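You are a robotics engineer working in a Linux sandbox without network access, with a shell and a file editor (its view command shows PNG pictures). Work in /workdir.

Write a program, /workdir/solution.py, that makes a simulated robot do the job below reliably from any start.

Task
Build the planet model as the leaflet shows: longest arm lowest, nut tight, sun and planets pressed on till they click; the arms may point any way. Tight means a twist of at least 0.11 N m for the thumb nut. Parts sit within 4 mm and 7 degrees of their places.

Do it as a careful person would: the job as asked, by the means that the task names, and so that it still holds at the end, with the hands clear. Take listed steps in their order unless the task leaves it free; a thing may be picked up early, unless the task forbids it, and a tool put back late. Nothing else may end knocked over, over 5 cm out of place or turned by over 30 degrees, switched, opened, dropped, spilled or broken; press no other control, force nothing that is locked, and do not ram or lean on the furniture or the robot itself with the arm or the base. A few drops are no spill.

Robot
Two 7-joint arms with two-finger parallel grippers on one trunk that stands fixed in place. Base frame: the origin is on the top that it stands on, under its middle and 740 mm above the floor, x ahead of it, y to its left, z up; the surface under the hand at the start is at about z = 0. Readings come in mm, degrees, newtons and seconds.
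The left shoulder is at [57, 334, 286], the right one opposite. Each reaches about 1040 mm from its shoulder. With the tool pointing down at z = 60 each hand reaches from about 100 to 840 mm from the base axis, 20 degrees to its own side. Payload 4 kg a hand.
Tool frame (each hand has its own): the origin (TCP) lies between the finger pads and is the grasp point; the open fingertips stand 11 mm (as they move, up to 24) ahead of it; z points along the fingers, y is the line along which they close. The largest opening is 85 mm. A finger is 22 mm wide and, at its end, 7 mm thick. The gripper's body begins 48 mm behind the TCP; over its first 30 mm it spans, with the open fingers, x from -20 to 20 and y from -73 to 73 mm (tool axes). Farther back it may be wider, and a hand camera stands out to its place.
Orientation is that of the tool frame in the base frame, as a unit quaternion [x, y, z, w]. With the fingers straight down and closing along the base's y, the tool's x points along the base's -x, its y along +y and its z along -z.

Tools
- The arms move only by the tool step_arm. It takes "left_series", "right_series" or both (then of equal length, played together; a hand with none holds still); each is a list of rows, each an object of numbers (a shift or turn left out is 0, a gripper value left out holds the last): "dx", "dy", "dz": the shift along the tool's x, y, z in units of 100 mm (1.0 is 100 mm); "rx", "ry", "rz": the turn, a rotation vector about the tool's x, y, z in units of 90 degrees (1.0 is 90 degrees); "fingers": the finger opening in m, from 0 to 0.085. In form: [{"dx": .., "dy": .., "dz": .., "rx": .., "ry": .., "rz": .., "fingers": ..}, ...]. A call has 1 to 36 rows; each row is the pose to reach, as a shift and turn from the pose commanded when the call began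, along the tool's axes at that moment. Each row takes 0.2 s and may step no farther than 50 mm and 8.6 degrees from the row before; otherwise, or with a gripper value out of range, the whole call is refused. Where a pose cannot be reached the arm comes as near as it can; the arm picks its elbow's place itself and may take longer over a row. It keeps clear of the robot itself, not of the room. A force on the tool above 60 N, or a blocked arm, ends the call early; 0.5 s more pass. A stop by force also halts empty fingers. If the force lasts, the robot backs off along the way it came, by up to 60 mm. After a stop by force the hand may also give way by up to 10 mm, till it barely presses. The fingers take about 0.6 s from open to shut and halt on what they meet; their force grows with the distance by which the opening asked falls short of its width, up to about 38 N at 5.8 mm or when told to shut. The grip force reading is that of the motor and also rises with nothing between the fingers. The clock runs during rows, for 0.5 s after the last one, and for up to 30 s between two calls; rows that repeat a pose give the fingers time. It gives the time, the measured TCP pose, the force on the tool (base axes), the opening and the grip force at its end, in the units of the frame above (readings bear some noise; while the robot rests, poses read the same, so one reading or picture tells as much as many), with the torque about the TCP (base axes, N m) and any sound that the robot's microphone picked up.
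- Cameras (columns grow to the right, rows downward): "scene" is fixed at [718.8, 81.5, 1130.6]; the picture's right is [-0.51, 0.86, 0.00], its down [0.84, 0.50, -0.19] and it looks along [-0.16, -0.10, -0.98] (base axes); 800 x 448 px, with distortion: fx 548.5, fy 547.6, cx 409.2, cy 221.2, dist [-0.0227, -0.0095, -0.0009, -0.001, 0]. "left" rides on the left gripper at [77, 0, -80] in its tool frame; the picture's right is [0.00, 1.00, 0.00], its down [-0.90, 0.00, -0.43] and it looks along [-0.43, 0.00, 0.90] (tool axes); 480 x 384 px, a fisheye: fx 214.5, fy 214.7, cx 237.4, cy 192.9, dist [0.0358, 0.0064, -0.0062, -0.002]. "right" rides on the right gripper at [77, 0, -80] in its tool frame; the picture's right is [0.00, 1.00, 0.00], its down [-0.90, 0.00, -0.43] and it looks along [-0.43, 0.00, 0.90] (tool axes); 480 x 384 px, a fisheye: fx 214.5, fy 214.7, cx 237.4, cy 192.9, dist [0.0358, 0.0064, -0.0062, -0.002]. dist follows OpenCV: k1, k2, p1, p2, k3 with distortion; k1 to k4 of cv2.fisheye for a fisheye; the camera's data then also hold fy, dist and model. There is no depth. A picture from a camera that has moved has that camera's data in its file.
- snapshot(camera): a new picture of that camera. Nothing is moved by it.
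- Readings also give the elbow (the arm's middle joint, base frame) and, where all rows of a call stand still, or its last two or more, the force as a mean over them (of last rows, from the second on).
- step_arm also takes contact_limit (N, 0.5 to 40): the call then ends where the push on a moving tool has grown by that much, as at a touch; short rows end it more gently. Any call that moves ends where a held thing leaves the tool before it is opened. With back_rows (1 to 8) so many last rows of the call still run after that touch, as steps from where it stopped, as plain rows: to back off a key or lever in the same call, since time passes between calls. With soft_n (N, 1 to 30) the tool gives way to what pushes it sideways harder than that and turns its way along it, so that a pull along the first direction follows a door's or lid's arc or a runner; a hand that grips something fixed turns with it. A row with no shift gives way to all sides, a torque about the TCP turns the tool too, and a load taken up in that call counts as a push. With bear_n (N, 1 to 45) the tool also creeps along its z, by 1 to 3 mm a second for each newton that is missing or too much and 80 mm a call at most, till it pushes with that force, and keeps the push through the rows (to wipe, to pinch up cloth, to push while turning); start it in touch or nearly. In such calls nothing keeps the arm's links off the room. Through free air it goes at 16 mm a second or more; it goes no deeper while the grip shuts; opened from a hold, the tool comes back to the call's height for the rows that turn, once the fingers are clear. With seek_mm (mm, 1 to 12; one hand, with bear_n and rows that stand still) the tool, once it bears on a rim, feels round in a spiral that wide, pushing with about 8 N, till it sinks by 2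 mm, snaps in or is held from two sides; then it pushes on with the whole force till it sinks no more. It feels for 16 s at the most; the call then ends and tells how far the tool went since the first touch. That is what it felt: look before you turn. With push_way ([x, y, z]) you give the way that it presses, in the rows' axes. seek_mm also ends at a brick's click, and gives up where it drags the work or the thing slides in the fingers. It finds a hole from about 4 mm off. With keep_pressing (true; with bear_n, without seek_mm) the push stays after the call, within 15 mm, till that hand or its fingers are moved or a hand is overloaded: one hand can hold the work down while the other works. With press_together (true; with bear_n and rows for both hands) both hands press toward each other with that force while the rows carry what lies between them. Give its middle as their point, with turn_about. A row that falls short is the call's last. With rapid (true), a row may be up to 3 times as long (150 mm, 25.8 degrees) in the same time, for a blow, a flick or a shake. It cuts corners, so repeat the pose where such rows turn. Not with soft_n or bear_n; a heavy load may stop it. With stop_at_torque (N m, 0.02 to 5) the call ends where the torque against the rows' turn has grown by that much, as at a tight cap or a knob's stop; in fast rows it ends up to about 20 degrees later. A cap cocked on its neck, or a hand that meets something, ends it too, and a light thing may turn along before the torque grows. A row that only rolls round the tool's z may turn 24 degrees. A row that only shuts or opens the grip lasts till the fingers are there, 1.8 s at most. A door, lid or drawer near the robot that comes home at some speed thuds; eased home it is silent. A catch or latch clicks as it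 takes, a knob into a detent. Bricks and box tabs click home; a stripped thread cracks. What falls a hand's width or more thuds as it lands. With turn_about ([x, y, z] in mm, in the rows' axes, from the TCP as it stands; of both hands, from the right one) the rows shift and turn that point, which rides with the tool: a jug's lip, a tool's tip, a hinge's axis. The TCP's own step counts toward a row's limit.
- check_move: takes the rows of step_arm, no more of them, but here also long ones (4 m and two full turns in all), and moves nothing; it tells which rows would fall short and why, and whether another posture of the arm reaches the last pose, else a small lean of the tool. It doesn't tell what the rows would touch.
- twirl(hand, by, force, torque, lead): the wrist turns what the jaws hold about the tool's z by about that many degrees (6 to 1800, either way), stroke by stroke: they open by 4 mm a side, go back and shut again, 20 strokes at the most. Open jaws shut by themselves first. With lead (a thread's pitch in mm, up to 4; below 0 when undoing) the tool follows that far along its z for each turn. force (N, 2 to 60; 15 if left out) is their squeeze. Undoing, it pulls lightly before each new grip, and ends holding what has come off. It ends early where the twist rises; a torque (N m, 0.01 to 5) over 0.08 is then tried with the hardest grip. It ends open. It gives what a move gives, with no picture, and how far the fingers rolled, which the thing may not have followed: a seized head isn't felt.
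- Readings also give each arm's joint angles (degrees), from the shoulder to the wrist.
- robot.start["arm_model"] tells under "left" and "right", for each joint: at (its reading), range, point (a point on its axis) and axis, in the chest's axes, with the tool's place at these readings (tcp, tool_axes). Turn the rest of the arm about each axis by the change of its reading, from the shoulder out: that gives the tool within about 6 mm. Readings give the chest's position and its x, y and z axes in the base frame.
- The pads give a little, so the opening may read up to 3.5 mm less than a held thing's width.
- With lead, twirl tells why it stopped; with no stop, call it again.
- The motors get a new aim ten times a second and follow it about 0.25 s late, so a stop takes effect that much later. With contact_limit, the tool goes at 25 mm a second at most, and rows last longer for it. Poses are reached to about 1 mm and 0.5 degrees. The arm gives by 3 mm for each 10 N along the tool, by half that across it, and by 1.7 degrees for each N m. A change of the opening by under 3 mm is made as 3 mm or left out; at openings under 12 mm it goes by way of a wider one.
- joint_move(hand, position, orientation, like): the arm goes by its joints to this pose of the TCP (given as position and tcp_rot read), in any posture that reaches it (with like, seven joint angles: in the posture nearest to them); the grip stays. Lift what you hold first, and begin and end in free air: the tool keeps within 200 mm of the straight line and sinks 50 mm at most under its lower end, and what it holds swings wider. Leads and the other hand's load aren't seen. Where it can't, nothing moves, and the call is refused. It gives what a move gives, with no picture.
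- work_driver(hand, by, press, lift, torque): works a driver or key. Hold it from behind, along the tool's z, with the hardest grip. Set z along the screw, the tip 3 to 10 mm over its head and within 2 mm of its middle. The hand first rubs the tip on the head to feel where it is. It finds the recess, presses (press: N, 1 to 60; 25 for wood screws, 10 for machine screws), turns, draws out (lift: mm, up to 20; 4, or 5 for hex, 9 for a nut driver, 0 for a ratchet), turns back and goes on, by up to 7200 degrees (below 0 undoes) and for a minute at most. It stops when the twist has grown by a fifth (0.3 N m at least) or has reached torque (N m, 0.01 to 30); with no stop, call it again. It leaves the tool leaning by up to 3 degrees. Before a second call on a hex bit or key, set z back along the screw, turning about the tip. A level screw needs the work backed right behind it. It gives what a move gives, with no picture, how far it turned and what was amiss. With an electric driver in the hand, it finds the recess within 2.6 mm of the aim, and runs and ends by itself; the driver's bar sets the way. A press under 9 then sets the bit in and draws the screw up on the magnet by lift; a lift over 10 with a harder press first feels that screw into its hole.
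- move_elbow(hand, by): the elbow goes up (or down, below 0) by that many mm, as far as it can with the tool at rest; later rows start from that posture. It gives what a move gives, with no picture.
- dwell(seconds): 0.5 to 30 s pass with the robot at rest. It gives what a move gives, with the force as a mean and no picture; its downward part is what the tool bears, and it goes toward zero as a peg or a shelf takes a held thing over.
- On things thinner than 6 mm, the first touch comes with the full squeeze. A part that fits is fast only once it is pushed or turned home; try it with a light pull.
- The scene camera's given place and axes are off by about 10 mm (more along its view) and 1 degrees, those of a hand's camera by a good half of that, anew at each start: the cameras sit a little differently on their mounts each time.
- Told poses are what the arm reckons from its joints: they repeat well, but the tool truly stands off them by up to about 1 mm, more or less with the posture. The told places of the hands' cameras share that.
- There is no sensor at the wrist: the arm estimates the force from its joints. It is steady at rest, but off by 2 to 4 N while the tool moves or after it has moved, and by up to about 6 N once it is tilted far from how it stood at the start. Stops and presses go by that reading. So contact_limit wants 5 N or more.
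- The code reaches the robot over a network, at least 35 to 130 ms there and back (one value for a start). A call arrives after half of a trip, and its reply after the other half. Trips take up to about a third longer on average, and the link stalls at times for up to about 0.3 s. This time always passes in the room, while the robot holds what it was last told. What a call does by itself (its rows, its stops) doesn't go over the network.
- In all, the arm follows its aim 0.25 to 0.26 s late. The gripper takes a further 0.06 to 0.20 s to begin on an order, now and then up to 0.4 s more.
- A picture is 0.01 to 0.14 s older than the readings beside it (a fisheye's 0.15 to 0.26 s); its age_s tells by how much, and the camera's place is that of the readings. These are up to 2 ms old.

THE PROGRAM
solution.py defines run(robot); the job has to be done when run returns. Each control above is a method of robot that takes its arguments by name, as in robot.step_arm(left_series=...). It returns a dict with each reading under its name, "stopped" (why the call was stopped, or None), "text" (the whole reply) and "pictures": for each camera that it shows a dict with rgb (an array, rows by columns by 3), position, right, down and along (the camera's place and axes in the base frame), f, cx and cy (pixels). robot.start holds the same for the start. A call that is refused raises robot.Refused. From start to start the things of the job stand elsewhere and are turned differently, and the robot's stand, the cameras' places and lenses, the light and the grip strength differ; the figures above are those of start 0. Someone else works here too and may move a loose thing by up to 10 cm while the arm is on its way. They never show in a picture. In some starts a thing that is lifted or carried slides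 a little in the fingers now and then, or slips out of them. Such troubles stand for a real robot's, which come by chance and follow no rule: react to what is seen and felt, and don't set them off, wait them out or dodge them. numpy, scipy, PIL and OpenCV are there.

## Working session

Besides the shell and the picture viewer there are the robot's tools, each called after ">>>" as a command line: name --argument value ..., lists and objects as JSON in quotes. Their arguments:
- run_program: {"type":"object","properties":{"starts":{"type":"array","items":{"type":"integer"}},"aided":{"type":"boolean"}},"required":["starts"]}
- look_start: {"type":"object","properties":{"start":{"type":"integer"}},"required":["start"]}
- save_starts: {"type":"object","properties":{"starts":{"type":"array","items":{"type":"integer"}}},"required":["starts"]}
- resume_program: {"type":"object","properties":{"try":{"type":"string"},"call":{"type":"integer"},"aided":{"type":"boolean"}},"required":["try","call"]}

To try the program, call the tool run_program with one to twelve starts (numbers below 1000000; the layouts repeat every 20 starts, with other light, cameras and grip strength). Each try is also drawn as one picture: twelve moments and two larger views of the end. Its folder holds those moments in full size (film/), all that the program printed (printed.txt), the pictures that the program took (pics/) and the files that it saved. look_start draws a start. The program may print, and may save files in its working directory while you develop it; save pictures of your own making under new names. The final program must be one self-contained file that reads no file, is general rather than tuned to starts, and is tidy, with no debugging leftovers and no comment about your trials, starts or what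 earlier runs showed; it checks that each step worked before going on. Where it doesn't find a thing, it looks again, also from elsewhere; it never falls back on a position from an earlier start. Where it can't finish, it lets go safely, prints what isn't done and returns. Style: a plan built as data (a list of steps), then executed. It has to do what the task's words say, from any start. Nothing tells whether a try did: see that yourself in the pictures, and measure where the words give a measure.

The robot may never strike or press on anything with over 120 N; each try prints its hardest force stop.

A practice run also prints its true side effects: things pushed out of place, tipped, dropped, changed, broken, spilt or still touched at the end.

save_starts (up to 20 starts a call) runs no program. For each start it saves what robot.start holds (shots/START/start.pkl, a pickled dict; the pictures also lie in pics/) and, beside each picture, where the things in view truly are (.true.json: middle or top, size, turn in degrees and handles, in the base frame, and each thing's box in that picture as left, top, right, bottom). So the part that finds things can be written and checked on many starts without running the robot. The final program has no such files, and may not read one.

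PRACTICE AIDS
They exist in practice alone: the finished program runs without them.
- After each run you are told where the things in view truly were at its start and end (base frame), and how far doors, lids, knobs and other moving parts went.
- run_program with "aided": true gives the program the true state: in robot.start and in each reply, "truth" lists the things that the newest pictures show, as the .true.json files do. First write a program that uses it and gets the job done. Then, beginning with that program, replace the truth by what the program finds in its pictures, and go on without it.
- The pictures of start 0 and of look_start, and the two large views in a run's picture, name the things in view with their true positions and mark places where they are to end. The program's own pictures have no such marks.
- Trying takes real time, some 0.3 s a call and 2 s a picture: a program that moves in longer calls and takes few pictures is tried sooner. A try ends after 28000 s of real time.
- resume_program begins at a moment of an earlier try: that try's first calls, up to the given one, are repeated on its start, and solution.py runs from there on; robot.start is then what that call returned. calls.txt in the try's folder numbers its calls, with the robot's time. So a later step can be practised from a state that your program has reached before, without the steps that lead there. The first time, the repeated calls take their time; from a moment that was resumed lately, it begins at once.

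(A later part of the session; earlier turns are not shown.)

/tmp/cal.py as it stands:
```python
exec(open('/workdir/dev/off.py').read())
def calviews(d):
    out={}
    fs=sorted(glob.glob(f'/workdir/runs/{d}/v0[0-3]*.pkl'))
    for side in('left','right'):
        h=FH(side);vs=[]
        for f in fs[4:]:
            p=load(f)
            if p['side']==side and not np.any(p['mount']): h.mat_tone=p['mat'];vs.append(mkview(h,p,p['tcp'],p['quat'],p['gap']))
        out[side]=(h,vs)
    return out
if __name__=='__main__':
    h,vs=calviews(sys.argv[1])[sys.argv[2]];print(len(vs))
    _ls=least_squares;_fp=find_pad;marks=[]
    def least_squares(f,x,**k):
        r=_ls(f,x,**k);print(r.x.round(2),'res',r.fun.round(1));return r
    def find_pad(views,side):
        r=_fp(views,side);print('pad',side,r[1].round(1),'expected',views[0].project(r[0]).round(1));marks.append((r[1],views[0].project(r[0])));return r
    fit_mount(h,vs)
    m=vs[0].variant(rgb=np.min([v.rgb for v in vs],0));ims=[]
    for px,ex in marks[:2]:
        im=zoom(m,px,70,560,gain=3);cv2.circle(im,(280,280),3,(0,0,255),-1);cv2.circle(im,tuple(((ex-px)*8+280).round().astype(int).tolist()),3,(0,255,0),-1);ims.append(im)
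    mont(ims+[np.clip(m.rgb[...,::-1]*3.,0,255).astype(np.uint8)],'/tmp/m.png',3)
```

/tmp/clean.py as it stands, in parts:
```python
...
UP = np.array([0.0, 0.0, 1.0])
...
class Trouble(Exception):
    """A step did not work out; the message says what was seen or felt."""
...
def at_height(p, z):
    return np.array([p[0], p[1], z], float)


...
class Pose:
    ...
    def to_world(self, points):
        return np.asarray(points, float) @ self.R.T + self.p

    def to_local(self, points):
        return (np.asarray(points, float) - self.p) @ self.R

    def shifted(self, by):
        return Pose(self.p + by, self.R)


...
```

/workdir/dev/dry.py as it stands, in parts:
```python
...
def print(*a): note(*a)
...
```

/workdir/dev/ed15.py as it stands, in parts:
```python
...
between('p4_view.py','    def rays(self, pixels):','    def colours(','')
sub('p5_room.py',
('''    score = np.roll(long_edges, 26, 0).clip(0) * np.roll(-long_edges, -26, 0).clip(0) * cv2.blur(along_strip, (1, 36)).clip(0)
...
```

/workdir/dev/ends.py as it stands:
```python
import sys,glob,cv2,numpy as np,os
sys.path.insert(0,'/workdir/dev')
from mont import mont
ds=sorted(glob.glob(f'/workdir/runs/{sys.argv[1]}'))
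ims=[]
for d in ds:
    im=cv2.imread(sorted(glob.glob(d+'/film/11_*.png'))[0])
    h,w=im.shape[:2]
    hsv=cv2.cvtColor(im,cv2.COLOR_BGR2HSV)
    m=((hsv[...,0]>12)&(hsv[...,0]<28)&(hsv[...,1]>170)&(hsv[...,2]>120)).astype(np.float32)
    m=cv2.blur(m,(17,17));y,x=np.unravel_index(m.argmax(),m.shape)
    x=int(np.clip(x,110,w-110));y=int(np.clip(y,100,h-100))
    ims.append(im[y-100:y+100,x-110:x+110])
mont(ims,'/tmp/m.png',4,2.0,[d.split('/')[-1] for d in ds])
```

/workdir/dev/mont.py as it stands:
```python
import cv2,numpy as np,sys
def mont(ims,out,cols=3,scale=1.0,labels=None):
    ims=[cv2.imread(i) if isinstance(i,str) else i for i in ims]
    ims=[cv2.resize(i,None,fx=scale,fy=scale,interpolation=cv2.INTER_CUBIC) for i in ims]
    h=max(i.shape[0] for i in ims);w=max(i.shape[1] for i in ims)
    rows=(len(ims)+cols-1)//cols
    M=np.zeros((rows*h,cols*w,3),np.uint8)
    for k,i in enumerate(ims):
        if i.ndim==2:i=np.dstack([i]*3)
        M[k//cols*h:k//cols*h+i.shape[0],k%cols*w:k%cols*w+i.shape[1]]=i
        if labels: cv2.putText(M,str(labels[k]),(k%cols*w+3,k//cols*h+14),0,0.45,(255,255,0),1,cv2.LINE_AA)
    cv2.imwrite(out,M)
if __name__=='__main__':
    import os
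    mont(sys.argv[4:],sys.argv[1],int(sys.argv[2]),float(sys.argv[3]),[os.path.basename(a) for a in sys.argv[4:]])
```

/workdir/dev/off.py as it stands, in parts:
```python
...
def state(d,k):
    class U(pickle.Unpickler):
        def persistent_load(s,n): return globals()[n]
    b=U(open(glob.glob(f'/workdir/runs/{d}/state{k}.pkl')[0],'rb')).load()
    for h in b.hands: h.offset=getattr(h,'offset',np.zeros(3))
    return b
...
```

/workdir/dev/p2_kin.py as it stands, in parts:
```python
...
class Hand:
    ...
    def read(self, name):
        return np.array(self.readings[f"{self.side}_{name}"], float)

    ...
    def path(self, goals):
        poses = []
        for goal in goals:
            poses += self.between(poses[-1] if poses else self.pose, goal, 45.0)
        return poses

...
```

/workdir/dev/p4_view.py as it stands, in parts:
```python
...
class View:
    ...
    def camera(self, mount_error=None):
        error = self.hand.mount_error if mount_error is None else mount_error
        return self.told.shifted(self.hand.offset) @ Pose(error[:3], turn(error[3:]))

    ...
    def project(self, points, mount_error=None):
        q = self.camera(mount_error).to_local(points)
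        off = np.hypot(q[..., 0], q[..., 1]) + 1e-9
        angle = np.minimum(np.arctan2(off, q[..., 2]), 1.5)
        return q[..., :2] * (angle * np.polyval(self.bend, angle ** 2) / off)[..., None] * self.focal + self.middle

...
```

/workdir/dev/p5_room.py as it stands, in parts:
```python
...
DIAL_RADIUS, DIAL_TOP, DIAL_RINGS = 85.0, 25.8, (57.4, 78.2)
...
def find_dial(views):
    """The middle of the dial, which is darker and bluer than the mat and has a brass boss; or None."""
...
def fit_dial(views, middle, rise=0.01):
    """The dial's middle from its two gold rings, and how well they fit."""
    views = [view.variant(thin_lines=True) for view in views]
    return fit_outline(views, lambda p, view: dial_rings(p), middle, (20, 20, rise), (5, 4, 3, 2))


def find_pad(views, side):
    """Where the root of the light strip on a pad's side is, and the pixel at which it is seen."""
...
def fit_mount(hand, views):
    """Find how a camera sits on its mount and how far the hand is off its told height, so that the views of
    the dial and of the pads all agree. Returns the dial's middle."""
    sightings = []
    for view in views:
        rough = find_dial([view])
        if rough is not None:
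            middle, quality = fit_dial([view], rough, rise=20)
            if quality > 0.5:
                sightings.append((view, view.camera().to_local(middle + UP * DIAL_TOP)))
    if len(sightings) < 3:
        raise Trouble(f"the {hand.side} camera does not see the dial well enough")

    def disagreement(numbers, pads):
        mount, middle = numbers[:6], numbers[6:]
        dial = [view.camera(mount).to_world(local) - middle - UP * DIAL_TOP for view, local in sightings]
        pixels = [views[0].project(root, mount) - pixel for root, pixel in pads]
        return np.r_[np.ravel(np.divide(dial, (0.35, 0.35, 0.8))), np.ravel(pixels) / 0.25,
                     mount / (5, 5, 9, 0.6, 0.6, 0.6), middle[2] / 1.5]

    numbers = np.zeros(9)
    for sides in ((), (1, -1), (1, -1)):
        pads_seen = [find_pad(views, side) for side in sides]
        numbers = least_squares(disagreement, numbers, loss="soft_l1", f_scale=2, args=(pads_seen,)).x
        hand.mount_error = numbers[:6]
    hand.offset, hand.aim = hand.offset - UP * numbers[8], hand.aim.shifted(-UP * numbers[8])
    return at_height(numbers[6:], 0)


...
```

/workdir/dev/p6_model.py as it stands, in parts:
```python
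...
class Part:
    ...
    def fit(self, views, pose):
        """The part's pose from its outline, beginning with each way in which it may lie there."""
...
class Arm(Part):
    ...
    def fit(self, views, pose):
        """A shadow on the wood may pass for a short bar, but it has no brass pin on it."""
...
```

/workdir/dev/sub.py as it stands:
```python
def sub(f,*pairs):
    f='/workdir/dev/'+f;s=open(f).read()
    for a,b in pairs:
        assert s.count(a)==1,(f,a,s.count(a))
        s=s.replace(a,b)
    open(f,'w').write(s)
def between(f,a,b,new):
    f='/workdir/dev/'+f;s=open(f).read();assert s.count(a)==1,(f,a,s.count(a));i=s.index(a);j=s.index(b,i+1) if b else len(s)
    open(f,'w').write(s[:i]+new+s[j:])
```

```bash
cd /workdir/dev; grep -n "fit_dial\|find_dial" p*.py; cat sub.py; cp p5_room.py old/p5_043.py
cat > ed23.py <<'EOF'
from sub import *
sub('p5_room.py',
('''            middle, quality = fit_dial([view], rough, rise=20)
            if quality > 0.5:
''','''            fits = [fit_dial([view], rough + UP * height, rise=20) for height in (0, -12, 12, -24, 24)]
            middle, quality = max(fits, key=lambda fit: fit[1])
            if quality > 0.75:
'''))
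EOF
python3 ed23.py
cat > /tmp/cal3.py <<'EOF'
exec(open('/tmp/cal.py').read().split("if __name__")[0])
_ls=least_squares;last=[]
def least_squares(f,x,**k):
    r=_ls(f,x,**k);last[:]=[r];return r
for d in sorted(glob.glob('/workdir/runs/0[34][379]_start*')):
    d=os.path.basename(d)
    if not os.path.exists(f'/workdir/runs/{d}/state0.pkl'): continue
    b=state(d,0)
    for hb,(side,(h,vs)) in zip(b.hands,calviews(d).items()):
        t=time.time();post=fit_mount(h,vs);r=last[0]
        print(d,side[0],len(vs),(len(r.fun)-11)//3,'off %.1f (%.1f)'%(h.offset[2],hb.offset[2]),'m',h.mount_error.round(1),'dm',(h.mount_error-hb.mount_error).round(1),'maxres %.1f'%abs(r.fun).max(),'t%.1f'%(time.time()-t))
EOF
OMP_NUM_THREADS=1 python3 /tmp/cal3.py
```

```text
p5_room.py:12:def find_dial(views):
p5_room.py:40:def fit_dial(views, middle, rise=0.01):
p5_room.py:65:        rough = find_dial([view])
p5_room.py:67:            middle, quality = fit_dial([view], rough, rise=20)
p7_shop.py:177:        self.post = find_dial(views)
p9_build.py:23:        middle, quality = fit_dial(views, self.post)
p9_build.py:25:            rough = find_dial(views)
p9_build.py:26:            middle, quality = fit_dial(views, self.post if rough is None else rough)
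def sub(f,*pairs):
    f='/workdir/dev/'+f;s=open(f).read()
    for a,b in pairs:
        assert s.count(a)==1,(f,a,s.count(a))
        s=s.replace(a,b)
    open(f,'w').write(s)
def between(f,a,b,new):
    f='/workdir/dev/'+f;s=open(f).read();assert s.count(a)==1,(f,a,s.count(a));i=s.index(a);j=s.index(b,i+1) if b else len(s)
    open(f,'w').write(s[:i]+new+s[j:])
033_start102 l 7 7 off 0.4 (0.0) m [-8.5  3.3 -3.8  0.3  0.1  0.3] dm [-0.8  0.3  0.1  0.   0.1  0.1] maxres 1.7 t1.7
033_start102 r 7 7 off 0.8 (0.0) m [-1.6  4.8  1.2  0.1  0.5  0. ] dm [-0.5  0.1  0.   0.   0.1  0. ] maxres 1.5 t1.7
033_start104 l 7 7 off 0.3 (0.0) m [ 1.4  1.7  1.1 -0.2 -0.3 -0.6] dm [ 0.3 -0.7 -0.5 -0.2 -0.  -0. ] maxres 1.8 t1.7
033_start104 r 7 7 off 0.3 (0.0) m [-5.  -1.4  4.6  0.   0.4  0.6] dm [-0.3 -0.3  0.4 -0.   0.   0. ] maxres 1.0 t1.7
033_start106 l 7 7 off 0.2 (0.0) m [-1.4  1.8 -6.6  0.2  0.3 -0. ] dm [-1.3  0.5  0.2  0.1  0.2  0.1] maxres 1.9 t1.7
033_start106 r 7 7 off 0.2 (0.0) m [ 1.3 -1.2 -0.1  0.6 -0.1 -0.6] dm [-0.3  0.5  0.1  0.1  0.  -0.1] maxres 1.8 t1.7
033_start107 l 7 7 off -0.1 (0.0) m [-1.9 -0.6 -7.7  0.4  0.7 -0.1] dm [-1.2 -0.9  0.1 -0.2  0.2  0. ] maxres 1.8 t1.7
033_start107 r 7 7 off -0.0 (0.0) m [ 0.4 -0.5 -7.7 -0.4 -0.1  0.1] dm [-0.6  0.7  0.2  0.1  0.1  0. ] maxres 1.2 t1.7
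033_start110 l 7 7 off 0.6 (0.0) m [ 1.2 -0.7 -4.3  0.1 -1.   0. ] dm [ 0.6 -1.   0.2 -0.2 -0.1 -0.1] maxres 1.7 t1.8
033_start110 r 7 7 off -0.4 (0.0) m [ 3.3 -2.8 -6.2  0.1  0.4  0.2] dm [ 0.2  0.1 -0.   0.  -0.  -0. ] maxres 1.3 t1.7
033_start112 l 7 7 off -3.2 (0.0) m [-1.1  4.4 -3.7  0.6 -0.4  0.1] dm [ 0.3 -0.6 -0.7 -0.2 -0.1 -0. ] maxres 2.1 t1.7
033_start112 r 7 7 off -0.1 (0.0) m [ -0.4  -2.4 -10.    0.4   0.1   0.1] dm [-0.8 -0.1 -0.1 -0.   0.1  0. ] maxres 1.7 t1.7
033_start113 l 7 7 off 0.8 (0.0) m [-0.4 -0.3  0.6 -0.2  0.  -0. ] dm [-0.2  0.5  0.6  0.1  0.  -0. ] maxres 1.6 t1.7
033_start113 r 7 7 off 0.3 (0.0) m [ 0.6 -0.7 -6.3 -0.1  0.2  0.3] dm [ 0.2  0.5  0.3  0.1 -0.  -0. ] maxres 2.1 t1.7
033_start115 l 7 7 off -0.4 (0.0) m [-2.   3.3 -5.8 -0.1  0.5 -0.1] dm [-0.4 -0.5 -0.  -0.1  0.1  0.1] maxres 0.9 t1.7
033_start115 r 7 7 off 0.3 (0.0) m [ 1.5  1.6 -0.1 -0.7 -0.5 -0.5] dm [-0.5  0.1  0.1  0.   0.1  0. ] maxres 2.2 t1.7
033_start117 l 7 7 off -0.2 (0.0) m [-6.6 -4.5  2.6  0.1 -0.1 -0.6] dm [-1.2 -0.1 -0.  -0.   0.2  0. ] maxres 1.5 t1.7
033_start117 r 7 7 off -0.1 (0.0) m [-4.4 -3.  -5.1 -0.5  0.5 -0. ] dm [ 0.2  0.4 -0.2  0.1 -0.  -0. ] maxres 0.9 t1.7
033_start118 l 7 7 off 0.1 (0.0) m [-3.7 -0.9 -5.9  0.7  0.6 -0. ] dm [ 0.9  0.2 -0.2  0.  -0.1 -0. ] maxres 1.2 t1.8
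033_start118 r 7 7 off 0.1 (0.0) m [ 3.1  0.6 -2.9  0.5 -0.2 -0.4] dm [ 0.4 -0.1  0.1 -0.  -0.1 -0.1] maxres 1.6 t1.8
033_start119 l 7 7 off 0.4 (0.0) m [-0.9  3.4  8.6 -0.4  0.6  0.2] dm [-0.9  0.7  0.2  0.1  0.1 -0. ] maxres 1.3 t1.8
033_start119 r 7 7 off -0.3 (0.0) m [-2.5  1.7  6.5  0.5  0.6 -0.2] dm [-0.2  0.1 -0.2  0.   0.  -0. ] maxres 1.4 t1.8
037_start122 l 7 7 off 0.0 (-0.3) m [-0.7  5.1 12.5 -0.3 -0.3  0.2] dm [-0.4  0.3  0.4  0.1  0.1 -0. ] maxres 1.5 t1.8
037_start122 r 7 7 off -0.9 (-0.9) m [ 6.5  2.8 -4.7  0.4  0.3 -0.3] dm [ 0.7  0.5  0.2  0.1 -0.1 -0.1] maxres 1.3 t1.8
037_start124 l 7 7 off -0.0 (0.2) m [  1.5   4.2 -14.4   1.   -0.    0.4] dm [-0.4  1.2  0.1  0.2  0.1  0. ] maxres 1.6 t1.8
037_start124 r 7 7 off -0.1 (0.3) m [ 0.2  0.8 10.2  0.2  0.5  0.3] dm [ 0.5  1.1 -0.1  0.2 -0.1 -0. ] maxres 1.2 t1.7
037_start126 l 7 7 off 0.4 (0.5) m [ 0.   4.2 14.8 -0.7 -0.   0.1] dm [-0.9 -0.6 -0.2 -0.1  0.2  0.1] maxres 1.6 t1.7
037_start126 r 7 7 off 0.5 (0.3) m [ 3.6 -1.8  0.3  0.4  0.9 -0.1] dm [-0.  -0.1  0.3  0.   0.   0. ] maxres 1.6 t1.7
037_start127 l 7 7 off 0.3 (0.4) m [ 6.7  1.5 -3.7  0.1 -0.1 -1. ] dm [-0.2 -0.8 -0.3 -0.2  0.   0. ] maxres 1.7 t1.8
037_start127 r 7 7 off 0.2 (0.4) m [ 2.2  1.7 -5.5 -0.7  0.8  0.1] dm [-0.4 -0.2 -0.3 -0.1  0.1 -0. ] maxres 1.5 t1.8
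037_start130 l 7 7 off -0.3 (-0.2) m [-1.6  2.  -5.  -0.   0.4  0.3] dm [-0.9  0.1 -0.1 -0.   0.2  0.1] maxres 1.1 t1.8
037_start130 r 7 7 off -0.1 (-0.0) m [  3.7  -1.1 -10.1  -0.1   0.2   0.1] dm [-0.2  0.4  0.1  0.1  0.   0. ] maxres 1.2 t1.8
037_start132 l 7 7 off 1.0 (0.7) m [ 0.2  4.9 -3.6  0.2  0.6  0.2] dm [-0.3 -1.2 -0.  -0.2  0.1 -0. ] maxres 1.1 t1.7
037_start132 r 7 7 off 0.1 (-0.3) m [-2.3  4.8 -1.2 -0.1  0.1 -0.2] dm [-0.3 -0.4  0.3 -0.1  0.  -0. ] maxres 1.0 t1.8
037_start133 l 7 7 off 0.2 (0.1) m [-0.6 -0.6 -0.3 -0.1 -0.6 -0.1] dm [ 1.3 -1.3 -0.3 -0.3 -0.2 -0. ] maxres 1.0 t1.8
037_start133 r 7 7 off -0.6 (-0.8) m [ 2.6  2.1 -8.3  0.3  0.9 -0.7] dm [-0.2 -0.5  0.1 -0.1  0.  -0.1] maxres 1.5 t1.8
037_start135 l 7 7 off 0.3 (0.0) m [-1.5 -0.3 -5.2  0.6  0.3  0.1] dm [-0.7 -0.9  0.  -0.2  0.1 -0. ] maxres 1.6 t1.9
037_start135 r 7 7 off 0.0 (-0.3) m [-6.   5.6 -0.4  0.1 -0.6 -0.4] dm [-0.9 -0.2  0.3 -0.   0.2  0.1] maxres 1.3 t1.8
037_start137 l 7 7 off -0.1 (-0.5) m [-5.5 -5.1 -8.  -0.1  0.7 -0.6] dm [-0.7  0.7  0.6  0.2  0.1  0.1] maxres 1.5 t1.9
037_start137 r 7 7 off -0.5 (-0.3) m [-5.1 -0.1 -0.7 -0.1  0.3  0.3] dm [-0.3  0.4 -0.1  0.1  0.   0. ] maxres 1.2 t1.8
037_start139 l 7 7 off 0.8 (1.0) m [ 2.9  1.5 -8.7  0.4  0.6 -0.4] dm [-0.   1.2  0.1  0.2  0.  -0. ] maxres 1.7 t1.9
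037_start139 r 7 7 off 0.0 (-0.0) m [-2.8  1.9  2.7  0.2  0.3  0.2] dm [-0.1  0.4  0.1  0.1  0.  -0. ] maxres 1.3 t1.8
039_start140 l 7 7 off -0.8 (-0.8) m [ 1.6  7.8  5.4 -0.2  0.2  0.1] dm [-0.9 -1.2 -0.4 -0.3  0.2 -0. ] maxres 1.6 t1.8
039_start140 r 7 7 off 0.2 (0.4) m [-0.6  3.1  0.9 -0.5  0.3 -0.2] dm [-1.1 -0.4 -0.3 -0.1  0.2  0.1] maxres 1.1 t1.8
039_start141 l 7 7 off 0.4 (0.2) m [-1.3  0.6  6.8  0.4  0.3  0.3] dm [ 0.4 -0.6  0.1 -0.1 -0.1  0. ] maxres 1.7 t1.8
039_start141 r 7 7 off -0.3 (-0.1) m [ 2.   3.9 -7.6  0.9  0.3  0.3] dm [ 0.6 -0.  -0.2 -0.  -0.1 -0. ] maxres 1.5 t1.8
039_start143 l 7 7 off 0.1 (0.3) m [ 0.1  3.9  6.  -0.  -0.3 -0.2] dm [-0.8  0.4 -0.1  0.1  0.1  0. ] maxres 1.3 t1.8
039_start143 r 7 7 off 1.2 (1.3) m [ 6.2 -1.6 -2.4  0.4 -0.1 -0.5] dm [-1.   0.  -0.1 -0.   0.2  0.1] maxres 1.6 t1.8
039_start144 l 7 7 off 0.3 (0.1) m [ 0.1  3.9  1.   0.6 -0.3  0.5] dm [-0.9  0.7  0.3  0.2  0.2  0. ] maxres 1.7 t1.8
039_start144 r 7 7 off 0.3 (0.2) m [ 2.2 -0.5 -0.9  0.2  0.3 -0.3] dm [-0.4  0.3  0.2  0.1  0.1 -0. ] maxres 1.1 t1.8
039_start145 l 7 7 off 0.2 (0.5) m [ -3.1  -1.7 -10.9  -0.3  -0.3  -0.1] dm [ 0.1 -1.2 -0.7 -0.3 -0.   0. ] maxres 1.3 t1.7
039_start145 r 7 7 off -0.2 (-0.2) m [-2.8 -1.8 -2.1  0.4  0.5 -0.4] dm [-0.3  0.1  0.1  0.   0.1  0. ] maxres 1.0 t1.7
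039_start146 l 7 7 off -0.4 (0.2) m [ 1.5 -2.1 -2.9  0.3  0.1  0.3] dm [ 1.2  0.9 -0.4  0.1 -0.2 -0. ] maxres 1.3 t1.7
039_start146 r 7 7 off -0.0 (-0.1) m [ 3.   0.5  3.7 -0.   0.3  0.1] dm [ 0.8 -0.2 -0.  -0.  -0.1 -0.1] maxres 1.1 t1.7
039_start148 l 7 7 off 0.3 (0.7) m [ 0.3 -5.1 -3.8 -0.   0.1  0.2] dm [-0.9  0.2 -0.4  0.   0.1  0. ] maxres 2.3 t1.7
039_start148 r 7 7 off 0.0 (0.4) m [-3.9  3.1 -3.9 -0.1 -0.9  0.4] dm [-0.4  0.3 -0.4  0.   0.1 -0. ] maxres 1.9 t1.7
039_start149 l 7 7 off 0.5 (0.3) m [-2.6  4.5 -2.7  0.   0.2 -0.1] dm [-1.  -0.2  0.2 -0.   0.2  0.1] maxres 1.5 t1.6
039_start149 r 7 7 off 0.1 (0.2) m [-2.   4.1  7.4 -0.5 -0.3  0.1] dm [-0.6  0.4  0.   0.1  0.1  0.1] maxres 1.8 t1.6
039_start152 l 7 7 off -0.3 (-0.2) m [-9.8 -4.3 -0.2  0.2  0.2  0.5] dm [ 0.1  1.5  0.2  0.3 -0.   0.1] maxres 2.0 t1.7
039_start152 r 7 7 off 0.0 (0.2) m [-2.1 -1.1 -9.5  0.3 -0.1  0.3] dm [ 0.4  0.7 -0.   0.1 -0.1 -0. ] maxres 2.2 t1.7
039_start157 l 7 7 off 0.4 (0.2) m [ 5.5  4.6 -9.7 -0.1  0.2 -0.2] dm [-1.  -1.  -0.1 -0.2  0.2 -0. ] maxres 1.7 t1.7
039_start157 r 7 7 off 0.2 (0.5) m [-2.8 -0.6  1.8 -0.4  0.3  0.2] dm [-1.1 -0.5 -0.4 -0.1  0.2  0. ] maxres 1.0 t1.7
043_start142 l 7 5 off 0.7 (-5.5) m [-11.3  -1.  -22.9   0.1  -0.3  -0. ] dm [-1.6 -0.7 -0.3 -0.1  0.2  0.1] maxres 2.5 t1.6
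043_start142 r 7 7 off 0.2 (0.5) m [ 1.3 -0.3 -5.1 -0.4 -0.3 -0.2] dm [-0.2 -0.  -0.3 -0.   0.   0. ] maxres 1.6 t1.6
043_start147 l 7 7 off 0.1 (0.4) m [  3.1   0.1 -12.1   0.9   0.8   0.4] dm [ 0.1  1.  -0.   0.2 -0.   0. ] maxres 1.6 t1.6
043_start147 r 7 7 off -1.2 (-1.3) m [ 2.5 -1.8  0.8  0.6  0.5  0.4] dm [ 0.3  0.2  0.1  0.  -0.  -0. ] maxres 1.1 t1.6
043_start150 l 7 7 off 0.4 (0.3) m [ 3.   5.8 -3.1 -0.3 -0.6  0.3] dm [-0.3 -1.  -0.2 -0.2  0.1  0. ] maxres 1.4 t1.7
043_start150 r 7 7 off 0.6 (0.3) m [-0.5 -0.2  0.6 -0.1  0.1  0.3] dm [-0.2 -0.5  0.2 -0.1  0.  -0. ] maxres 1.1 t1.6
043_start151 l 7 7 off -0.6 (-0.6) m [-0.9  0.7 -0.3  0.5 -0.   0.8] dm [-1.2 -0.5 -0.2 -0.1  0.2  0.1] maxres 1.8 t1.6
043_start151 r 7 7 off -0.1 (-0.1) m [-4.7 -1.9  8.  -0.2  0.2 -0.4] dm [-0.3 -0.1 -0.1 -0.   0.   0. ] maxres 1.1 t1.6
043_start153 l 7 7 off 0.2 (-0.2) m [ 6.3  1.   2.7 -0.2 -0.3  0.3] dm [ 0.5  0.2  0.5  0.1 -0.1 -0.1] maxres 2.0 t1.7
043_start153 r 7 7 off 0.0 (-0.1) m [ 1.7  1.7 -1.9  0.2  0.2 -0.4] dm [ 0.3 -0.5  0.  -0.1 -0.  -0. ] maxres 0.6 t1.7
043_start154 l 7 7 off 0.5 (0.7) m [ 0.1 -5.4  1.3  0.4 -0.6  0.6] dm [-0.1  1.1  0.1  0.2  0.   0.1] maxres 1.5 t1.6
043_start154 r 7 7 off -0.3 (-0.2) m [ 1.1 -0.1 -1.3  0.5  0.7 -0.1] dm [ 0.2  0.6  0.   0.1 -0.  -0. ] maxres 2.0 t1.6
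043_start155 l 7 7 off 0.9 (1.0) m [ 0.   1.7 -9.8 -0.2  0.5  0.3] dm [-0.9 -0.7 -0.4 -0.2  0.1  0.1] maxres 1.9 t1.6
043_start155 r 7 7 off 0.1 (0.1) m [-2.3  2.1  9.3 -0.3 -0.3  0.3] dm [-0.4  0.6  0.2  0.1  0.1  0. ] maxres 1.4 t1.6
043_start156 l 7 7 off 0.6 (0.1) m [ 0.3  0.8 -5.2 -0.5 -0.5  0.2] dm [-1.5 -0.3  0.4 -0.   0.3  0. ] maxres 1.6 t1.6
043_start156 r 7 7 off 0.2 (0.0) m [ 3.7  2.8  3.6 -0.2  0.  -0.3] dm [-1.  -0.   0.1 -0.   0.2  0. ] maxres 1.2 t1.6
043_start158 l 7 7 off 0.2 (0.3) m [-1.7  7.9 -6.2 -0.1  0.7 -0.1] dm [-0.2  1.3  0.3  0.3  0.   0. ] maxres 1.6 t1.7
043_start158 r 7 7 off 0.1 (0.1) m [-5.8  2.7  5.5  0.3  0.  -0.1] dm [ 0.   0.5  0.1  0.1 -0.  -0. ] maxres 1.8 t1.6
043_start159 l 7 7 off 0.5 (0.7) m [ 2.1  4.7 -1.9 -0.5  0.4  0.1] dm [ 0.3  1.   0.   0.2 -0.   0. ] maxres 1.8 t1.7
043_start159 r 7 7 off -0.6 (-0.3) m [-3.2  2.3 -2.5 -0.4  0.1  0.2] dm [ 0.1  0.8 -0.1  0.1 -0.   0. ] maxres 1.0 t1.6
```

```bash
cd /workdir/dev; cat > ed24.py <<'EOF'
from sub import *
between('p5_room.py','def fit_mount(hand, views):','class Room:','''def sight_dial(view):
    """Where the middle of the dial's face lies in a camera's own axes, or None."""
    rough = find_dial([view])
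    if rough is None:
        return None
    fits = [fit_dial([view], rough + UP * height, rise=20) for height in (0, -12, 12, -24, 24)]
    middle, quality = max(fits, key=lambda fit: fit[1])
    return view.camera().to_local(middle + UP * DIAL_TOP) if quality > 0.75 else None


def fit_mount(hand, views):
    """Find how a camera sits on its mount and how far the hand is off its told height, so that the views of
    the dial and of the pads all agree. Returns the dial's middle."""
    def disagreement(numbers, sightings, pads):
        mount, middle = numbers[:6], numbers[6:]
        dial = [view.camera(mount).to_world(local) - middle - UP * DIAL_TOP for view, local in sightings]
        pixels = [views[0].project(root, mount) - pixel for root, pixel in pads]
        return np.r_[np.ravel(np.divide(dial, (0.35, 0.35, 0.8))), np.ravel(pixels) / 0.25,
                     mount / (5, 5, 9, 0.6, 0.6, 0.6), middle[2] / 1.5]

    numbers, dial_seen = np.zeros(9), []
    for sides in ((), (1, -1), (1, -1)):
        if len(dial_seen) < len(views):
            dial_seen = [(view, local) for view, local in zip(views, map(sight_dial, views)) if local is not None]
        if not dial_seen or (sides and len(dial_seen) < 3):
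            raise Trouble(f"the {hand.side} camera does not see the dial well enough")
        pads_seen = [find_pad(views, side) for side in sides]
        numbers = least_squares(disagreement, numbers, loss="soft_l1", f_scale=2, args=(dial_seen, pads_seen)).x
        hand.mount_error = numbers[:6]
    hand.offset, hand.aim = hand.offset - UP * numbers[8], hand.aim.shifted(-UP * numbers[8])
    return at_height(numbers[6:], 0)


''')
EOF
python3 ed24.py; sed -i "s#0\[34\]\[379\]_start\*#'+sys.argv[1]+'#" /tmp/cal3.py; OMP_NUM_THREADS=1 python3 /tmp/cal3.py '043_start14*'; cat p9_build.py
```

```text
043_start142 l 7 7 off 0.6 (-5.5) m [-11.4  -1.  -22.9   0.1  -0.3  -0. ] dm [-1.6 -0.7 -0.3 -0.2  0.3  0. ] maxres 2.5 t3.2
043_start142 r 7 7 off 0.2 (0.5) m [ 1.3 -0.3 -5.1 -0.4 -0.3 -0.2] dm [-0.2 -0.  -0.3 -0.   0.   0. ] maxres 1.6 t1.7
043_start147 l 7 7 off 0.1 (0.4) m [  3.1   0.1 -12.1   0.9   0.8   0.4] dm [ 0.1  1.  -0.   0.2 -0.   0. ] maxres 1.6 t1.7
043_start147 r 7 7 off -1.2 (-1.3) m [ 2.5 -1.8  0.8  0.6  0.5  0.4] dm [ 0.3  0.2  0.1  0.  -0.  -0. ] maxres 1.1 t1.7


# ---------------------------------------------------------------- building the model

NUT_TORQUE = 0.3
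PRESSES = (9, 13, 17, 21, 25, 29, 34, 39, 45)
PIN_SAG = 0.025  # mm that a pin gives way under the lightest press, for each mm from the post
TIPPING_MOMENT = 1400.0  # N mm about the dial's rim that the base bears unheld


class Builder(Handling):
    """The steps of the plan, and what they do at the model itself."""

    def mounted_arms(self):
        return [part for part in self.parts.values() if isinstance(part, Arm) and part.mounted]

    def measure_post(self, views):
        """Take the post's place from the dial's rings; if the base has been moved, find it anew."""
        if not views:
            raise Trouble("there is no room to look at the base")
        loads = [[part.filling(view.tool @ part.grip) for part in self.held_by(view.hand)] for view in views]
        views = [view.without(np.concatenate([self.obstacles()] + load)) for view, load in zip(views, loads)]
        middle, quality = fit_dial(views, self.post)
        if quality < 0.4:
            rough = find_dial(views)
            middle, quality = fit_dial(views, self.post if rough is None else rough)
        if quality < 0.4:
            raise Trouble("the dial's rings are not to be seen")
        shift, self.post = at_height(middle - self.post, 0), at_height(middle, 0)
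        for part in self.parts.values():
            if part.mounted:
                part.pose = part.pose.shifted(shift)
        return norm(shift)

    def measure_arms(self):
        """Find which way each mounted arm points now."""
        views = [view for aside in (-60, 60) for view in self.look_at(self.post + UP * PIN_TOP, 220, aside=aside)]
        self.measure_post(views)
        for arm in self.mounted_arms():
            hub = at_height(self.post, arm.seat)
            bar = sum(arm.bar_scores(view.tones, hub + UP * 2.5) for view in views)
            angle = np.argmax(bar * (1.5 - np.abs(wrap(np.arange(360) - bearing(arm.pose.R[:, 0]))) / 180))
            self.point_arm(arm, angle)

    def riders(self, arm):
        """An arm, and its planet if that is on."""
        return [part for part in (arm, self.parts[arm.name.split()[0]]) if part.mounted]

    def overhang(self, arm):
        """Balls that fill a mounted arm beyond its hub, and its planet."""
        balls = np.concatenate([part.filling() for part in self.riders(arm)])
        return balls[np.linalg.norm(balls[:, :2] - self.post[:2], axis=1) > HUB_RADIUS]

    def place_of(self, part, angle=0.0):
        """Where a part belongs on the model; an arm points at this angle."""
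        if isinstance(part, Ball):
            return Pose(self.pin_of(part) + UP * part.rise)
        return Pose(at_height(self.post, part.seat), turn(UP * angle))

    def point_arm(self, arm, angle):
        for part in self.riders(arm):
            part.pose = self.place_of(part, angle)

    def swings(self, arm, grasp):
        """For each way round, the least turn (if any) that takes an arm out of a grasp's way, as a finger's poses."""
        riders, now = self.riders(arm), bearing(arm.pose.R[:, 0])
        others, balls = self.obstacles(without=riders), self.overhang(arm)
        loose = np.concatenate([part.filling() for part in self.loose_parts() if part.pose])
        girth, height = (riders[-1].radius, riders[-1].pose.p[2] - 3) if len(riders) > 1 else (3.0, PIN_TOP - 11)

        def filling(angle):
            return np.column_stack([self.place_of(arm, angle).to_world(arm.pose.to_local(balls[:, :3])), balls[:, 3]])

        def finger(angle, sense, away, yaw):
            behind = self.place_of(arm, angle).to_world([arm.reach, -sense * (girth + 7 + away), 0])
            return Pose(at_height(behind, height + tip_reach(0)), tool_axes(angle + yaw))

        least = min(self.load_room(filling(now), loose) - 0.5, 1)
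        for sense in (1, -1):
            angles = [now]
            while len(angles) < 40 and self.load_room(filling(angles[-1]), loose) > least:
                if len(angles) > 3 and self.leaves_room(filling(angles[-3]), grasp):
                    for hand, yaw in itertools.product(self.nearer_hands(arm.pose.to_world(arm.pin)), (0, 180)):
                        poses = [finger(now, sense, 9, yaw)] + [finger(angle, sense, 0, yaw) for angle in angles]
                        if (all(self.gripper_room(pose, 0, others) > 0 for pose in poses)
                                and all(self.arm_room(hand, pose) > 4 for pose in poses)
                                and self.can_stay(hand, poses[0].shifted(UP * 45), 0, 2)):
                            yield hand, poses, angles[-1]
                    break
                angles.append(angles[-1] + sense * 4)

    def leaves_room(self, balls, grasp):
        poses = [backed(grasp.pose, by) for by in (8, 25, 45, 90)]
        return min(self.gripper_room(pose, grasp.width + OPENING, balls) for pose in poses) > 2.5

    def push_aside(self, arm, grasp):
        for hand, poses, angle in sorted(self.swings(arm, grasp), key=lambda swing: len(swing[1]))[:1]:
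            self.travel(hand, poses[0].shifted(UP * 45), 0)
            if not hand.feel(poses[0], 7)["stopped"]:
                hand.play(poses[1:37], contact_limit=15)
                self.point_arm(arm, angle)
                hand.move(hand.pose.shifted(3 * unit(poses[-2].p - poses[-1].p)))
            hand.move(hand.pose.shifted(UP * 45))
            self.measure_arms()

    def make_room(self, part):
        """Push aside the mounted arms that keep the gripper from a part, the nearest ones first."""
        self.measure_arms()
        arms = sorted(self.mounted_arms(),
                      key=lambda arm: np.linalg.norm(self.overhang(arm)[:, :2] - part.pose.p[:2], axis=1).min())
        for count in range(1, len(arms) + 1):
            grasp = self.choose_grasp(part, ignoring=[rider for arm in arms[:count] for rider in self.riders(arm)])
            if grasp:
                for arm in arms[:count]:
                    if not self.leaves_room(self.overhang(arm), grasp):
                        self.push_aside(arm, grasp)
                return

    def take_for(self, part, choose_goal):
        """Take a part so that it can go to its place, turning it over on the mat if need be; returns its pose there."""
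        for attempt in range(6):
            try:
                if not part.holder:
                    self.pick(part)
            except NoRoom:
                self.make_room(part)
                self.pick(part)
            if isinstance(part, Ball):
                self.inspect_socket(part)
            well_held = isinstance(part, Ball) or part.fit_in_hand(part.holder.look()) > 0.35 or attempt > 1
            goal = well_held and choose_goal(part)
            if goal:
                return goal
            self.set_down(part)
        raise Trouble(f"{part.name} could not be turned the right way up")

    def best_goal(self, part, goals, above):
        """Of (merit, pose) for a held part, the best pose at which the hand has room too; or None."""
        hand, obstacles, best, chosen = part.holder, self.obstacles(), -np.inf, None
        obstacles = obstacles[(obstacles[:, 2] < POST_TOP - 12) | (not isinstance(part, Arm))]
        for merit, goal in sorted(goals, key=lambda entry: -entry[0]):
            pose = goal @ part.grip.inverse()
            if merit > best and angle_between(pose.R[:, 2], -UP) < MOST_LEAN:
                poses = [pose.shifted(UP * height) for height in np.linspace(0, above, 4)]
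                room = min(self.gripper_room(each, part.width + 10, obstacles) for each in poses)
                slack = min(self.arm_room(hand, each) for each in poses[::3]) if room > 0 else 0
                merit -= 3 * max(0, 6 - room) + max(0, 25 - slack) / 2
                if slack > 4 and merit > best:
                    best, chosen = merit, goal
        return chosen

    def upright_goals(self, part, middle, camera_to=None):
        """A round part at this place, turned every way; the camera may be wanted on one side."""
        flip = POINTING_DOWN if isinstance(part, Ring) and part.grip.R[2, 2] > 0 else np.eye(3)
        goals = [Pose(middle, turn(UP * yaw) @ flip) for yaw in range(0, 360, 10)]
        wanted = self.outward(part.holder, middle) if camera_to is None else camera_to
        return [(-abs(wrap(yaw_of(goal.R @ part.grip.R.T) - wanted)) / 12, goal) for goal in goals]

    def arm_goal(self, arm):
        """The arm on the post, pointing where it is least in the way of what is still to be done."""
        loose = np.concatenate([part.filling() for part in self.loose_parts() if part.pose] + [[[0, 0, 0, 0]]])
        pins = np.array([other.pose.to_world(other.pin) for other in self.mounted_arms()] + [np.zeros(3)])
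        obstacles, goals = self.obstacles(), []
        for angle in range(0, 360, 4):
            goal = self.place_of(arm, angle)
            balls, pin = arm.filling(goal), goal.to_world(arm.pin)
            bar = balls[np.linalg.norm(balls[:, :2] - self.post[:2], axis=1) > HUB_RADIUS + 12]
            clear = [(np.linalg.norm(bar[:, None, :2] - loose[:, :2], axis=-1) - loose[:, 3]).min(),
                     self.room.wall_distance(bar[:, :3]).min() - 15, np.linalg.norm(pins - pin, axis=1).min() - 10]
            if self.load_room(bar, obstacles) > 1 and min(clear) > 5:
                worse, better = sorted(self.reach_over(hand, pin) for hand in self.hands)
                merit = min(*clear, 65) + sum(np.minimum(clear, 90)) / 10 + 4 * min(better, 15) + 8 * (worse > 8)
                goals.append((merit, goal))
        return self.best_goal(arm, goals, POST_TOP + 10 - arm.seat)

    def ring_goal(self, ring):
        return self.best_goal(ring, self.upright_goals(ring, at_height(self.post, NUT_SEAT + THREAD_LENGTH)), 25)

    def thread_on(self, part, goal):
        """Lower a held part over the post to this pose."""
        hand = part.holder

        def at(height):
            return Pose(at_height(self.post, height), goal.R) @ part.grip.inverse()

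        over = POST_TOP + part.half_height
        self.travel(hand, at(over + 10))
        for _ in range(3):
            view, before = hand.look(), hand.pose @ part.grip
            self.check_hold(hand)
            part.fit_in_hand(view)
            if self.measure_post([view]) < 4 and norm((hand.pose @ part.grip).p - before.p) < 4:
                break
            self.travel(hand, at(over + 10))
        hand.settle(at(over + 2))
        hand.feel(at(goal.p[2] - 2.5), 7)
        if (hand.pose @ part.grip).p[2] > over - 3:
            hand.bear_down(6, seek_mm=4)
        for feel_round in (False, True, False):
            height = (hand.pose @ part.grip).p[2]
            if not goal.p[2] + 4 < height < over - 2:
                break
            if feel_round:
                hand.bear_down(6, seek_mm=2)
            else:
                hand.feel(hand.pose.shifted(UP * (goal.p[2] - 2.5 - height)), 9)
        self.check_hold(hand)
        height = (hand.pose @ part.grip).p[2]
        hand.ease_off()
        if height > (goal.p[2] + 6 if isinstance(part, Arm) else over - 6):
            hand.move(hand.pose.shifted(UP * (over + 10 - height)))
            self.set_down(part)
            raise Trouble(f"{part.name} caught on the post, {height - goal.p[2]:.0f} mm above its place")

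    def confirm(self, part, hand=None):
        """See that a part is at its place on the model, first from where this hand stands."""
        for attempt in range(0 if hand else 1, 4):
            if attempt == 2:
                self.measure_arms()
            views = self.look_at(part.pose.p, 190, aside=(60, -40, -110)[attempt - 1]) if attempt else [hand.look()]
            above = np.concatenate([other.filling() for other in self.parts.values()
                                    if other.mounted and other.pose.p[2] > part.pose.p[2] + 5] + [np.zeros((1, 4))])
            if views and part.shows_at([view.without(above) for view in views], part.pose):
                return
        part.last_seen, part.pose, part.mounted, part.clicked = part.pose.p, None, False, False
        raise Trouble(f"{part.name} is not to be seen at its place")

    def is_on(self, part):
        """Whether a part is on the model already; one that was lost right over its place may have dropped there."""
        lost = not part.pose and not part.holder and part.last_seen is not None
        if lost and norm((part.last_seen - self.pin_of(part))[:2]) < 80:
            part.pose, part.mounted = self.place_of(part), True
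        if part.mounted:
            with reported():
                self.measure_arms()
                self.confirm(part)
        return part.mounted

    def stack(self, part):
        """Put an arm or a ring on the post. The collar slides down the last of the way; the nut rests on the thread."""
        if not self.is_on(part):
            goal = self.take_for(part, self.arm_goal if isinstance(part, Arm) else self.ring_goal)
            hand = part.holder
            self.thread_on(part, goal)
            part.mounted = True
            self.let_go(part, self.place_of(part, bearing(goal.R[:, 0])), 10)
            self.confirm(part, hand)

    def tighten(self, nut):
        """Twirl the nut down till the twist is reached and a further try hardly turns it."""
        hand = self.nearer_hands(self.post)[0]
        gap = 2 * nut.radius + OPENING
        pose = Pose(nut.pose.p + UP * (tip_reach(2 * nut.radius) - 2), tool_axes(self.outward(hand, self.post)))
        self.travel(hand, backed(pose, 40), gap)
        self.measure_post([hand.look()])
        pose = Pose(at_height(self.post, pose.p[2]), pose.R)
        hand.move(backed(pose, 20))
        hand.feel(pose, 7)
        hand.settle(pose)
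        for _ in range(12):
            reply = hand.call("twirl", hand=hand.side, by=720, force=20, torque=NUT_TORQUE, lead=THREAD_PITCH)
            tight = "rose to the torque" in (reply["stopped"] or "")
            if tight and reply["fingers rolled"] < 45 or reply["stopped"] and not tight:
                break
        self.lift(hand)
        if not tight:
            raise Trouble(f"the nut did not come tight: {reply['stopped']}")
        nut.pose = Pose(at_height(self.post, NUT_SEAT))
        self.measure_arms()

    def ball_goal(self, ball):
        """A ball goes on only if it was taken standing on its socket; so that socket's direction is known exactly."""
        top = self.pin_of(ball)
        inward = bearing(self.post - top) if ball.name != "sun" else None
        return ball.stood_upright and self.best_goal(ball, self.upright_goals(ball, top + UP * ball.rise, inward), 25)

    def measure_pin(self, ball, views):
        """The top of the pin under a held ball, or None where it is not seen near its last place."""
        arm, play = self.parts.get(f"{ball.name} arm"), 2.0
        if not arm:
            self.measure_post(views)
            return self.pin_of(ball)
        with contextlib.suppress(Trouble):
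            self.measure_post(views)
            play = 0.15 + 0.008 * arm.pin[2]
        top, others = self.pin_of(ball), self.obstacles(without=[arm])
        others = others[others[:, 2] > arm.seat + 12]
        views = [view.without(np.concatenate([others, ball.filling(view.tool @ ball.grip)])) for view in views]
        seen, quality = fit_pose(views, arm.pin_outline, Pose(top, arm.pose.R), (play, 3, 0.3, 0.5, 0.5, 1),
                                 (8, 5, 3, 1.5), arm.pose.R)
        return seen.p if quality > 0.4 and norm(seen.p - top) < 7 else None

    def aim_ball(self, ball, goal):
        """Hold a ball over its pin and measure both; returns the pin's top."""
        hand = ball.holder
        over = (goal @ ball.grip.inverse()).shifted(UP * (ball.pin_depth + 16))
        beside = [over.shifted(at_height(over.R @ [-40, side * 55, 0], height))
                  for height in (0, 20, 40) for side in (1, -1)]
        views = []
        for pose in [pose for pose in beside if self.can_stay(hand, pose)]:
            if len(views) < 2 and self.way_to(hand, pose):
                self.travel(hand, pose)
                views.append(hand.look())
        self.travel(hand, over)
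        views.append(hand.look())
        self.check_hold(hand)
        ball.fit_in_hand(views[-1])
        top = self.measure_pin(ball, views)
        if top is None:
            self.measure_arms()
            raise Trouble(f"the pin for {ball.name} is not where it was")
        return top

    def press_till_click(self, ball, hand, least, most):
        """Press harder and harder, as long as the hand sinks no more than the bending of the model explains."""
        start = hand.pose.p[2]
        for force in sorted(set(np.clip(PRESSES, least, most).tolist())):
            if "snap" not in hand.sounds and hand.pose.p[2] > start - 4 - 0.5 * force:
                hand.bear_down(force, soft_n=3)
        hand.ease_off()
        ball.clicked = "snap" in hand.sounds

    def bearable(self, ball):
        """The push on a ball's pin that does not yet tip the base."""
        return TIPPING_MOMENT / max(norm((self.pin_of(ball) - self.post)[:2]) - DIAL_RADIUS, 1.0)

    def find_pin(self, ball, home, sag):
        """Lower a held ball from just above its pin, feeling round if need be; tells whether the pin went in."""
        hand = ball.holder

        def left_to_go():
            return 0.0 if "snap" in hand.sounds else hand.pose.p[2] + sag - home.p[2]

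        if not hand.feel(home.shifted(-UP * (7 + sag)), 6, 1.5)["stopped"]:
            return False
        if "snap" not in hand.sounds:
            hand.bear_down(PRESSES[0], soft_n=3)
        if left_to_go() > 0.43 * ball.pin_depth:
            hand.bear_down(PRESSES[0], seek_mm=3)
        return -6 < left_to_go() < 0.6 * ball.pin_depth and norm((hand.pose.p - home.p)[:2]) < 8

    def seat(self, ball):
        """Set a ball's socket on its pin, and press as hard as the grip and the base allow."""
        goal = self.take_for(ball, self.ball_goal)
        hand, sag = ball.holder, PIN_SAG * norm((goal.p - self.post)[:2])
        seated = Pose(self.aim_ball(ball, goal) + UP * ball.rise, goal.R)
        home = seated @ ball.grip.inverse()
        hand.settle(home.shifted(UP * (ball.pin_depth + 2)), 0.35)
        hand.sounds, ball.stood_upright = "", False
        on_pin = self.find_pin(ball, home, sag)
        if on_pin:
            self.press_till_click(ball, hand, PRESSES[1], min(self.bearable(ball), 39 if ball.name == "sun" else 25))
        hand.ease_off()
        self.check_hold(hand)
        if "snap" not in hand.sounds:
            on_pin = on_pin and hand.pose.p[2] > home.p[2] - sag - 6
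            hand.relax_at(home.shifted(UP * 1.5))  # an arm that is still bent would flick its loose planet off
            if not on_pin:
                hand.move(hand.pose.shifted(UP * (ball.pin_depth + 16)))
                self.set_down(ball)
                self.measure_arms()
                raise Trouble(f"{ball.name} did not find its pin")
        ball.mounted, ball.clicked = True, "snap" in hand.sounds
        self.let_go(ball, Pose(at_height((hand.pose @ ball.grip).p, seated.p[2])), 10)
        self.confirm(ball, hand)

    def pressing_pose(self, hand, ball):
        """Where the shut fingers touch the top of a mounted ball, or None."""
        top, others = ball.pose.p + UP * (ball.body + tip_reach(0)), self.obstacles(without=[ball])
        poses = (Pose(top, tool_axes(self.outward(hand, top) + yaw)) for yaw in (0, 45, -45, 90, -90, 135, -135))
        return next((pose for pose in poses if self.gripper_room(pose.shifted(-UP * 6), 0, others) > 0
                     and min(self.arm_room(hand, pose.shifted(UP * by)) for by in (-8, 45)) > 4), None)

    def choose_hold(self, ball):
        """A hand and a pose that hold the post while the other hand has room to press a ball."""
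        obstacles, away = self.obstacles(), bearing(self.post - ball.pose.p)
        beside = obstacles[np.linalg.norm(obstacles[:, :2] - self.post[:2], axis=1) > 1]
        hands = self.nearer_hands(self.post - ball.pose.p)
        for swing, lean, hand in itertools.product((0, 30, -30, 60, -60, 90, -90), (-20, 20, -30, 30), hands):
            axes = tool_axes(away + swing + 180 * (lean > 0), lean)
            pose = backed(Pose(at_height(self.post, NUT_SEAT + 8.5 + 11 * abs(axes[2, 0])), axes), tip_reach(8))
            if (self.gripper_room(pose, 8, beside) > 0
                    and all(self.can_stay(hand, backed(pose, by), 8 + OPENING, 0) for by in (0, 20, 45))):
                with self.parked_at(hand, pose):
                    if self.pressing_pose(self.other(hand), ball):
                        return hand, pose
        raise Trouble("there is no room to hold the base")

    @contextlib.contextmanager
    def holding_post(self, hand, pose):
        """For a while, grip the post above the nut, so that the base cannot tip."""
        planned = self.post
        self.measure_post(self.look_at(self.post + UP * PIN_TOP, 200, [hand], yaw_of(pose.R)))
        pose = pose.shifted(self.post - planned)
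        self.travel(hand, backed(pose, 20), 8 + OPENING)
        hand.feel(pose, 7)
        hand.settle(pose)
        try:
            hand.fingers(0)
            with self.parked_at(hand, hand.pose):
                yield
        finally:
            hand.fingers(8 + OPENING)
            hand.move(backed(pose, 45))

    def push(self, ball, hand):
        touching = self.pressing_pose(hand, ball)
        if not touching:
            raise Trouble(f"there is no room to press {ball.name}")
        self.travel(hand, touching.shifted(UP * 20), 0)
        hand.sounds = ""
        hand.settle(touching.shifted(UP * 4))
        if hand.feel(touching.shifted(-UP * 12), 6, 1.5)["stopped"]:
            self.press_till_click(ball, hand, 13, 45)
        self.lift(hand)

    def press_home(self, ball):
        """Push a ball that sits loosely on its pin with the shut fingers; far out, the other hand holds the model."""
        if self.bearable(ball) > max(PRESSES):
            hands = sorted(self.hands, key=lambda hand: norm(hand.pose.p - ball.pose.p))
            self.push(ball, next((hand for hand in hands if self.pressing_pose(hand, ball)), hands[0]))
        else:
            holder, pose = self.choose_hold(ball)
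            with self.holding_post(holder, pose):
                self.push(ball, self.other(holder))
                self.park(self.other(holder))

    def press_on(self, ball):
        if not self.is_on(ball):
            self.seat(ball)
        if not ball.clicked:
            self.press_home(ball)
            self.confirm(ball)
        if not ball.clicked:
            raise Trouble(f"{ball.name} did not click")

    def recover(self):
        """After trouble: notice what has been lost, and take the hands up out of the way."""
        for hand in self.hands:
            with reported():
                hand.call("dwell", seconds=1.0)
                hand.ease_off()
                self.check_hold(hand)
            with reported():
                if self.room and hand.pose.p[2] < CARRY_HEIGHT - 20:
                    self.lift(hand, min(CARRY_HEIGHT - hand.pose.p[2], 110))
                hand.straighten()

    def clear_hands(self):
        """Put down whatever is still held, and take both hands away from the model."""
        for hand in self.parked:
            with reported():
                for part in self.held_by(hand):
                    self.set_down(part)
        for hand in self.parked:
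            with reported():
                self.park(hand)


@contextlib.contextmanager
def reported():
    try:
        yield
    except Trouble as trouble:
        print(f"  {trouble}")


# ---------------------------------------------------------------- the plan

PLANETS = ("Mercury", "Venus", "Earth", "Mars", "Jupiter", "Saturn", "Uranus", "Neptune")
PLAN = ([("find the base and the parts", Builder.take_stock, ())]
        + [(f"put the {name} arm on the post", Builder.stack, (f"{name} arm",)) for name in reversed(PLANETS)]
        + [("put the collar on the post", Builder.stack, ("collar",)),
           ("put the nut on the post", Builder.stack, ("nut",)),
           ("tighten the nut", Builder.tighten, ("nut",))]
        + [(f"press {name} on", Builder.press_on, (name,)) for name in PLANETS]
        + [("press the sun on", Builder.press_on, ("sun",))])
TRIES = 8


def carry_out(builder, action, names):
    for attempt in range(TRIES):
        with reported():
            action(builder, *(builder.parts[name] for name in names))
            return True
        builder.recover()
        if attempt % 2:
            builder.clear_hands()
    return False


def run(robot):
    builder, steps = Builder(robot), list(PLAN)
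    while steps and carry_out(builder, *steps[0][1:]):
        print("done:", steps.pop(0)[0])
    builder.clear_hands()
    for words, _, _ in steps:
        print("NOT done:", words)
```

```bash
cd /workdir/dev; python3 ends.py '043_*' && echo ok
```

```text
ok
```

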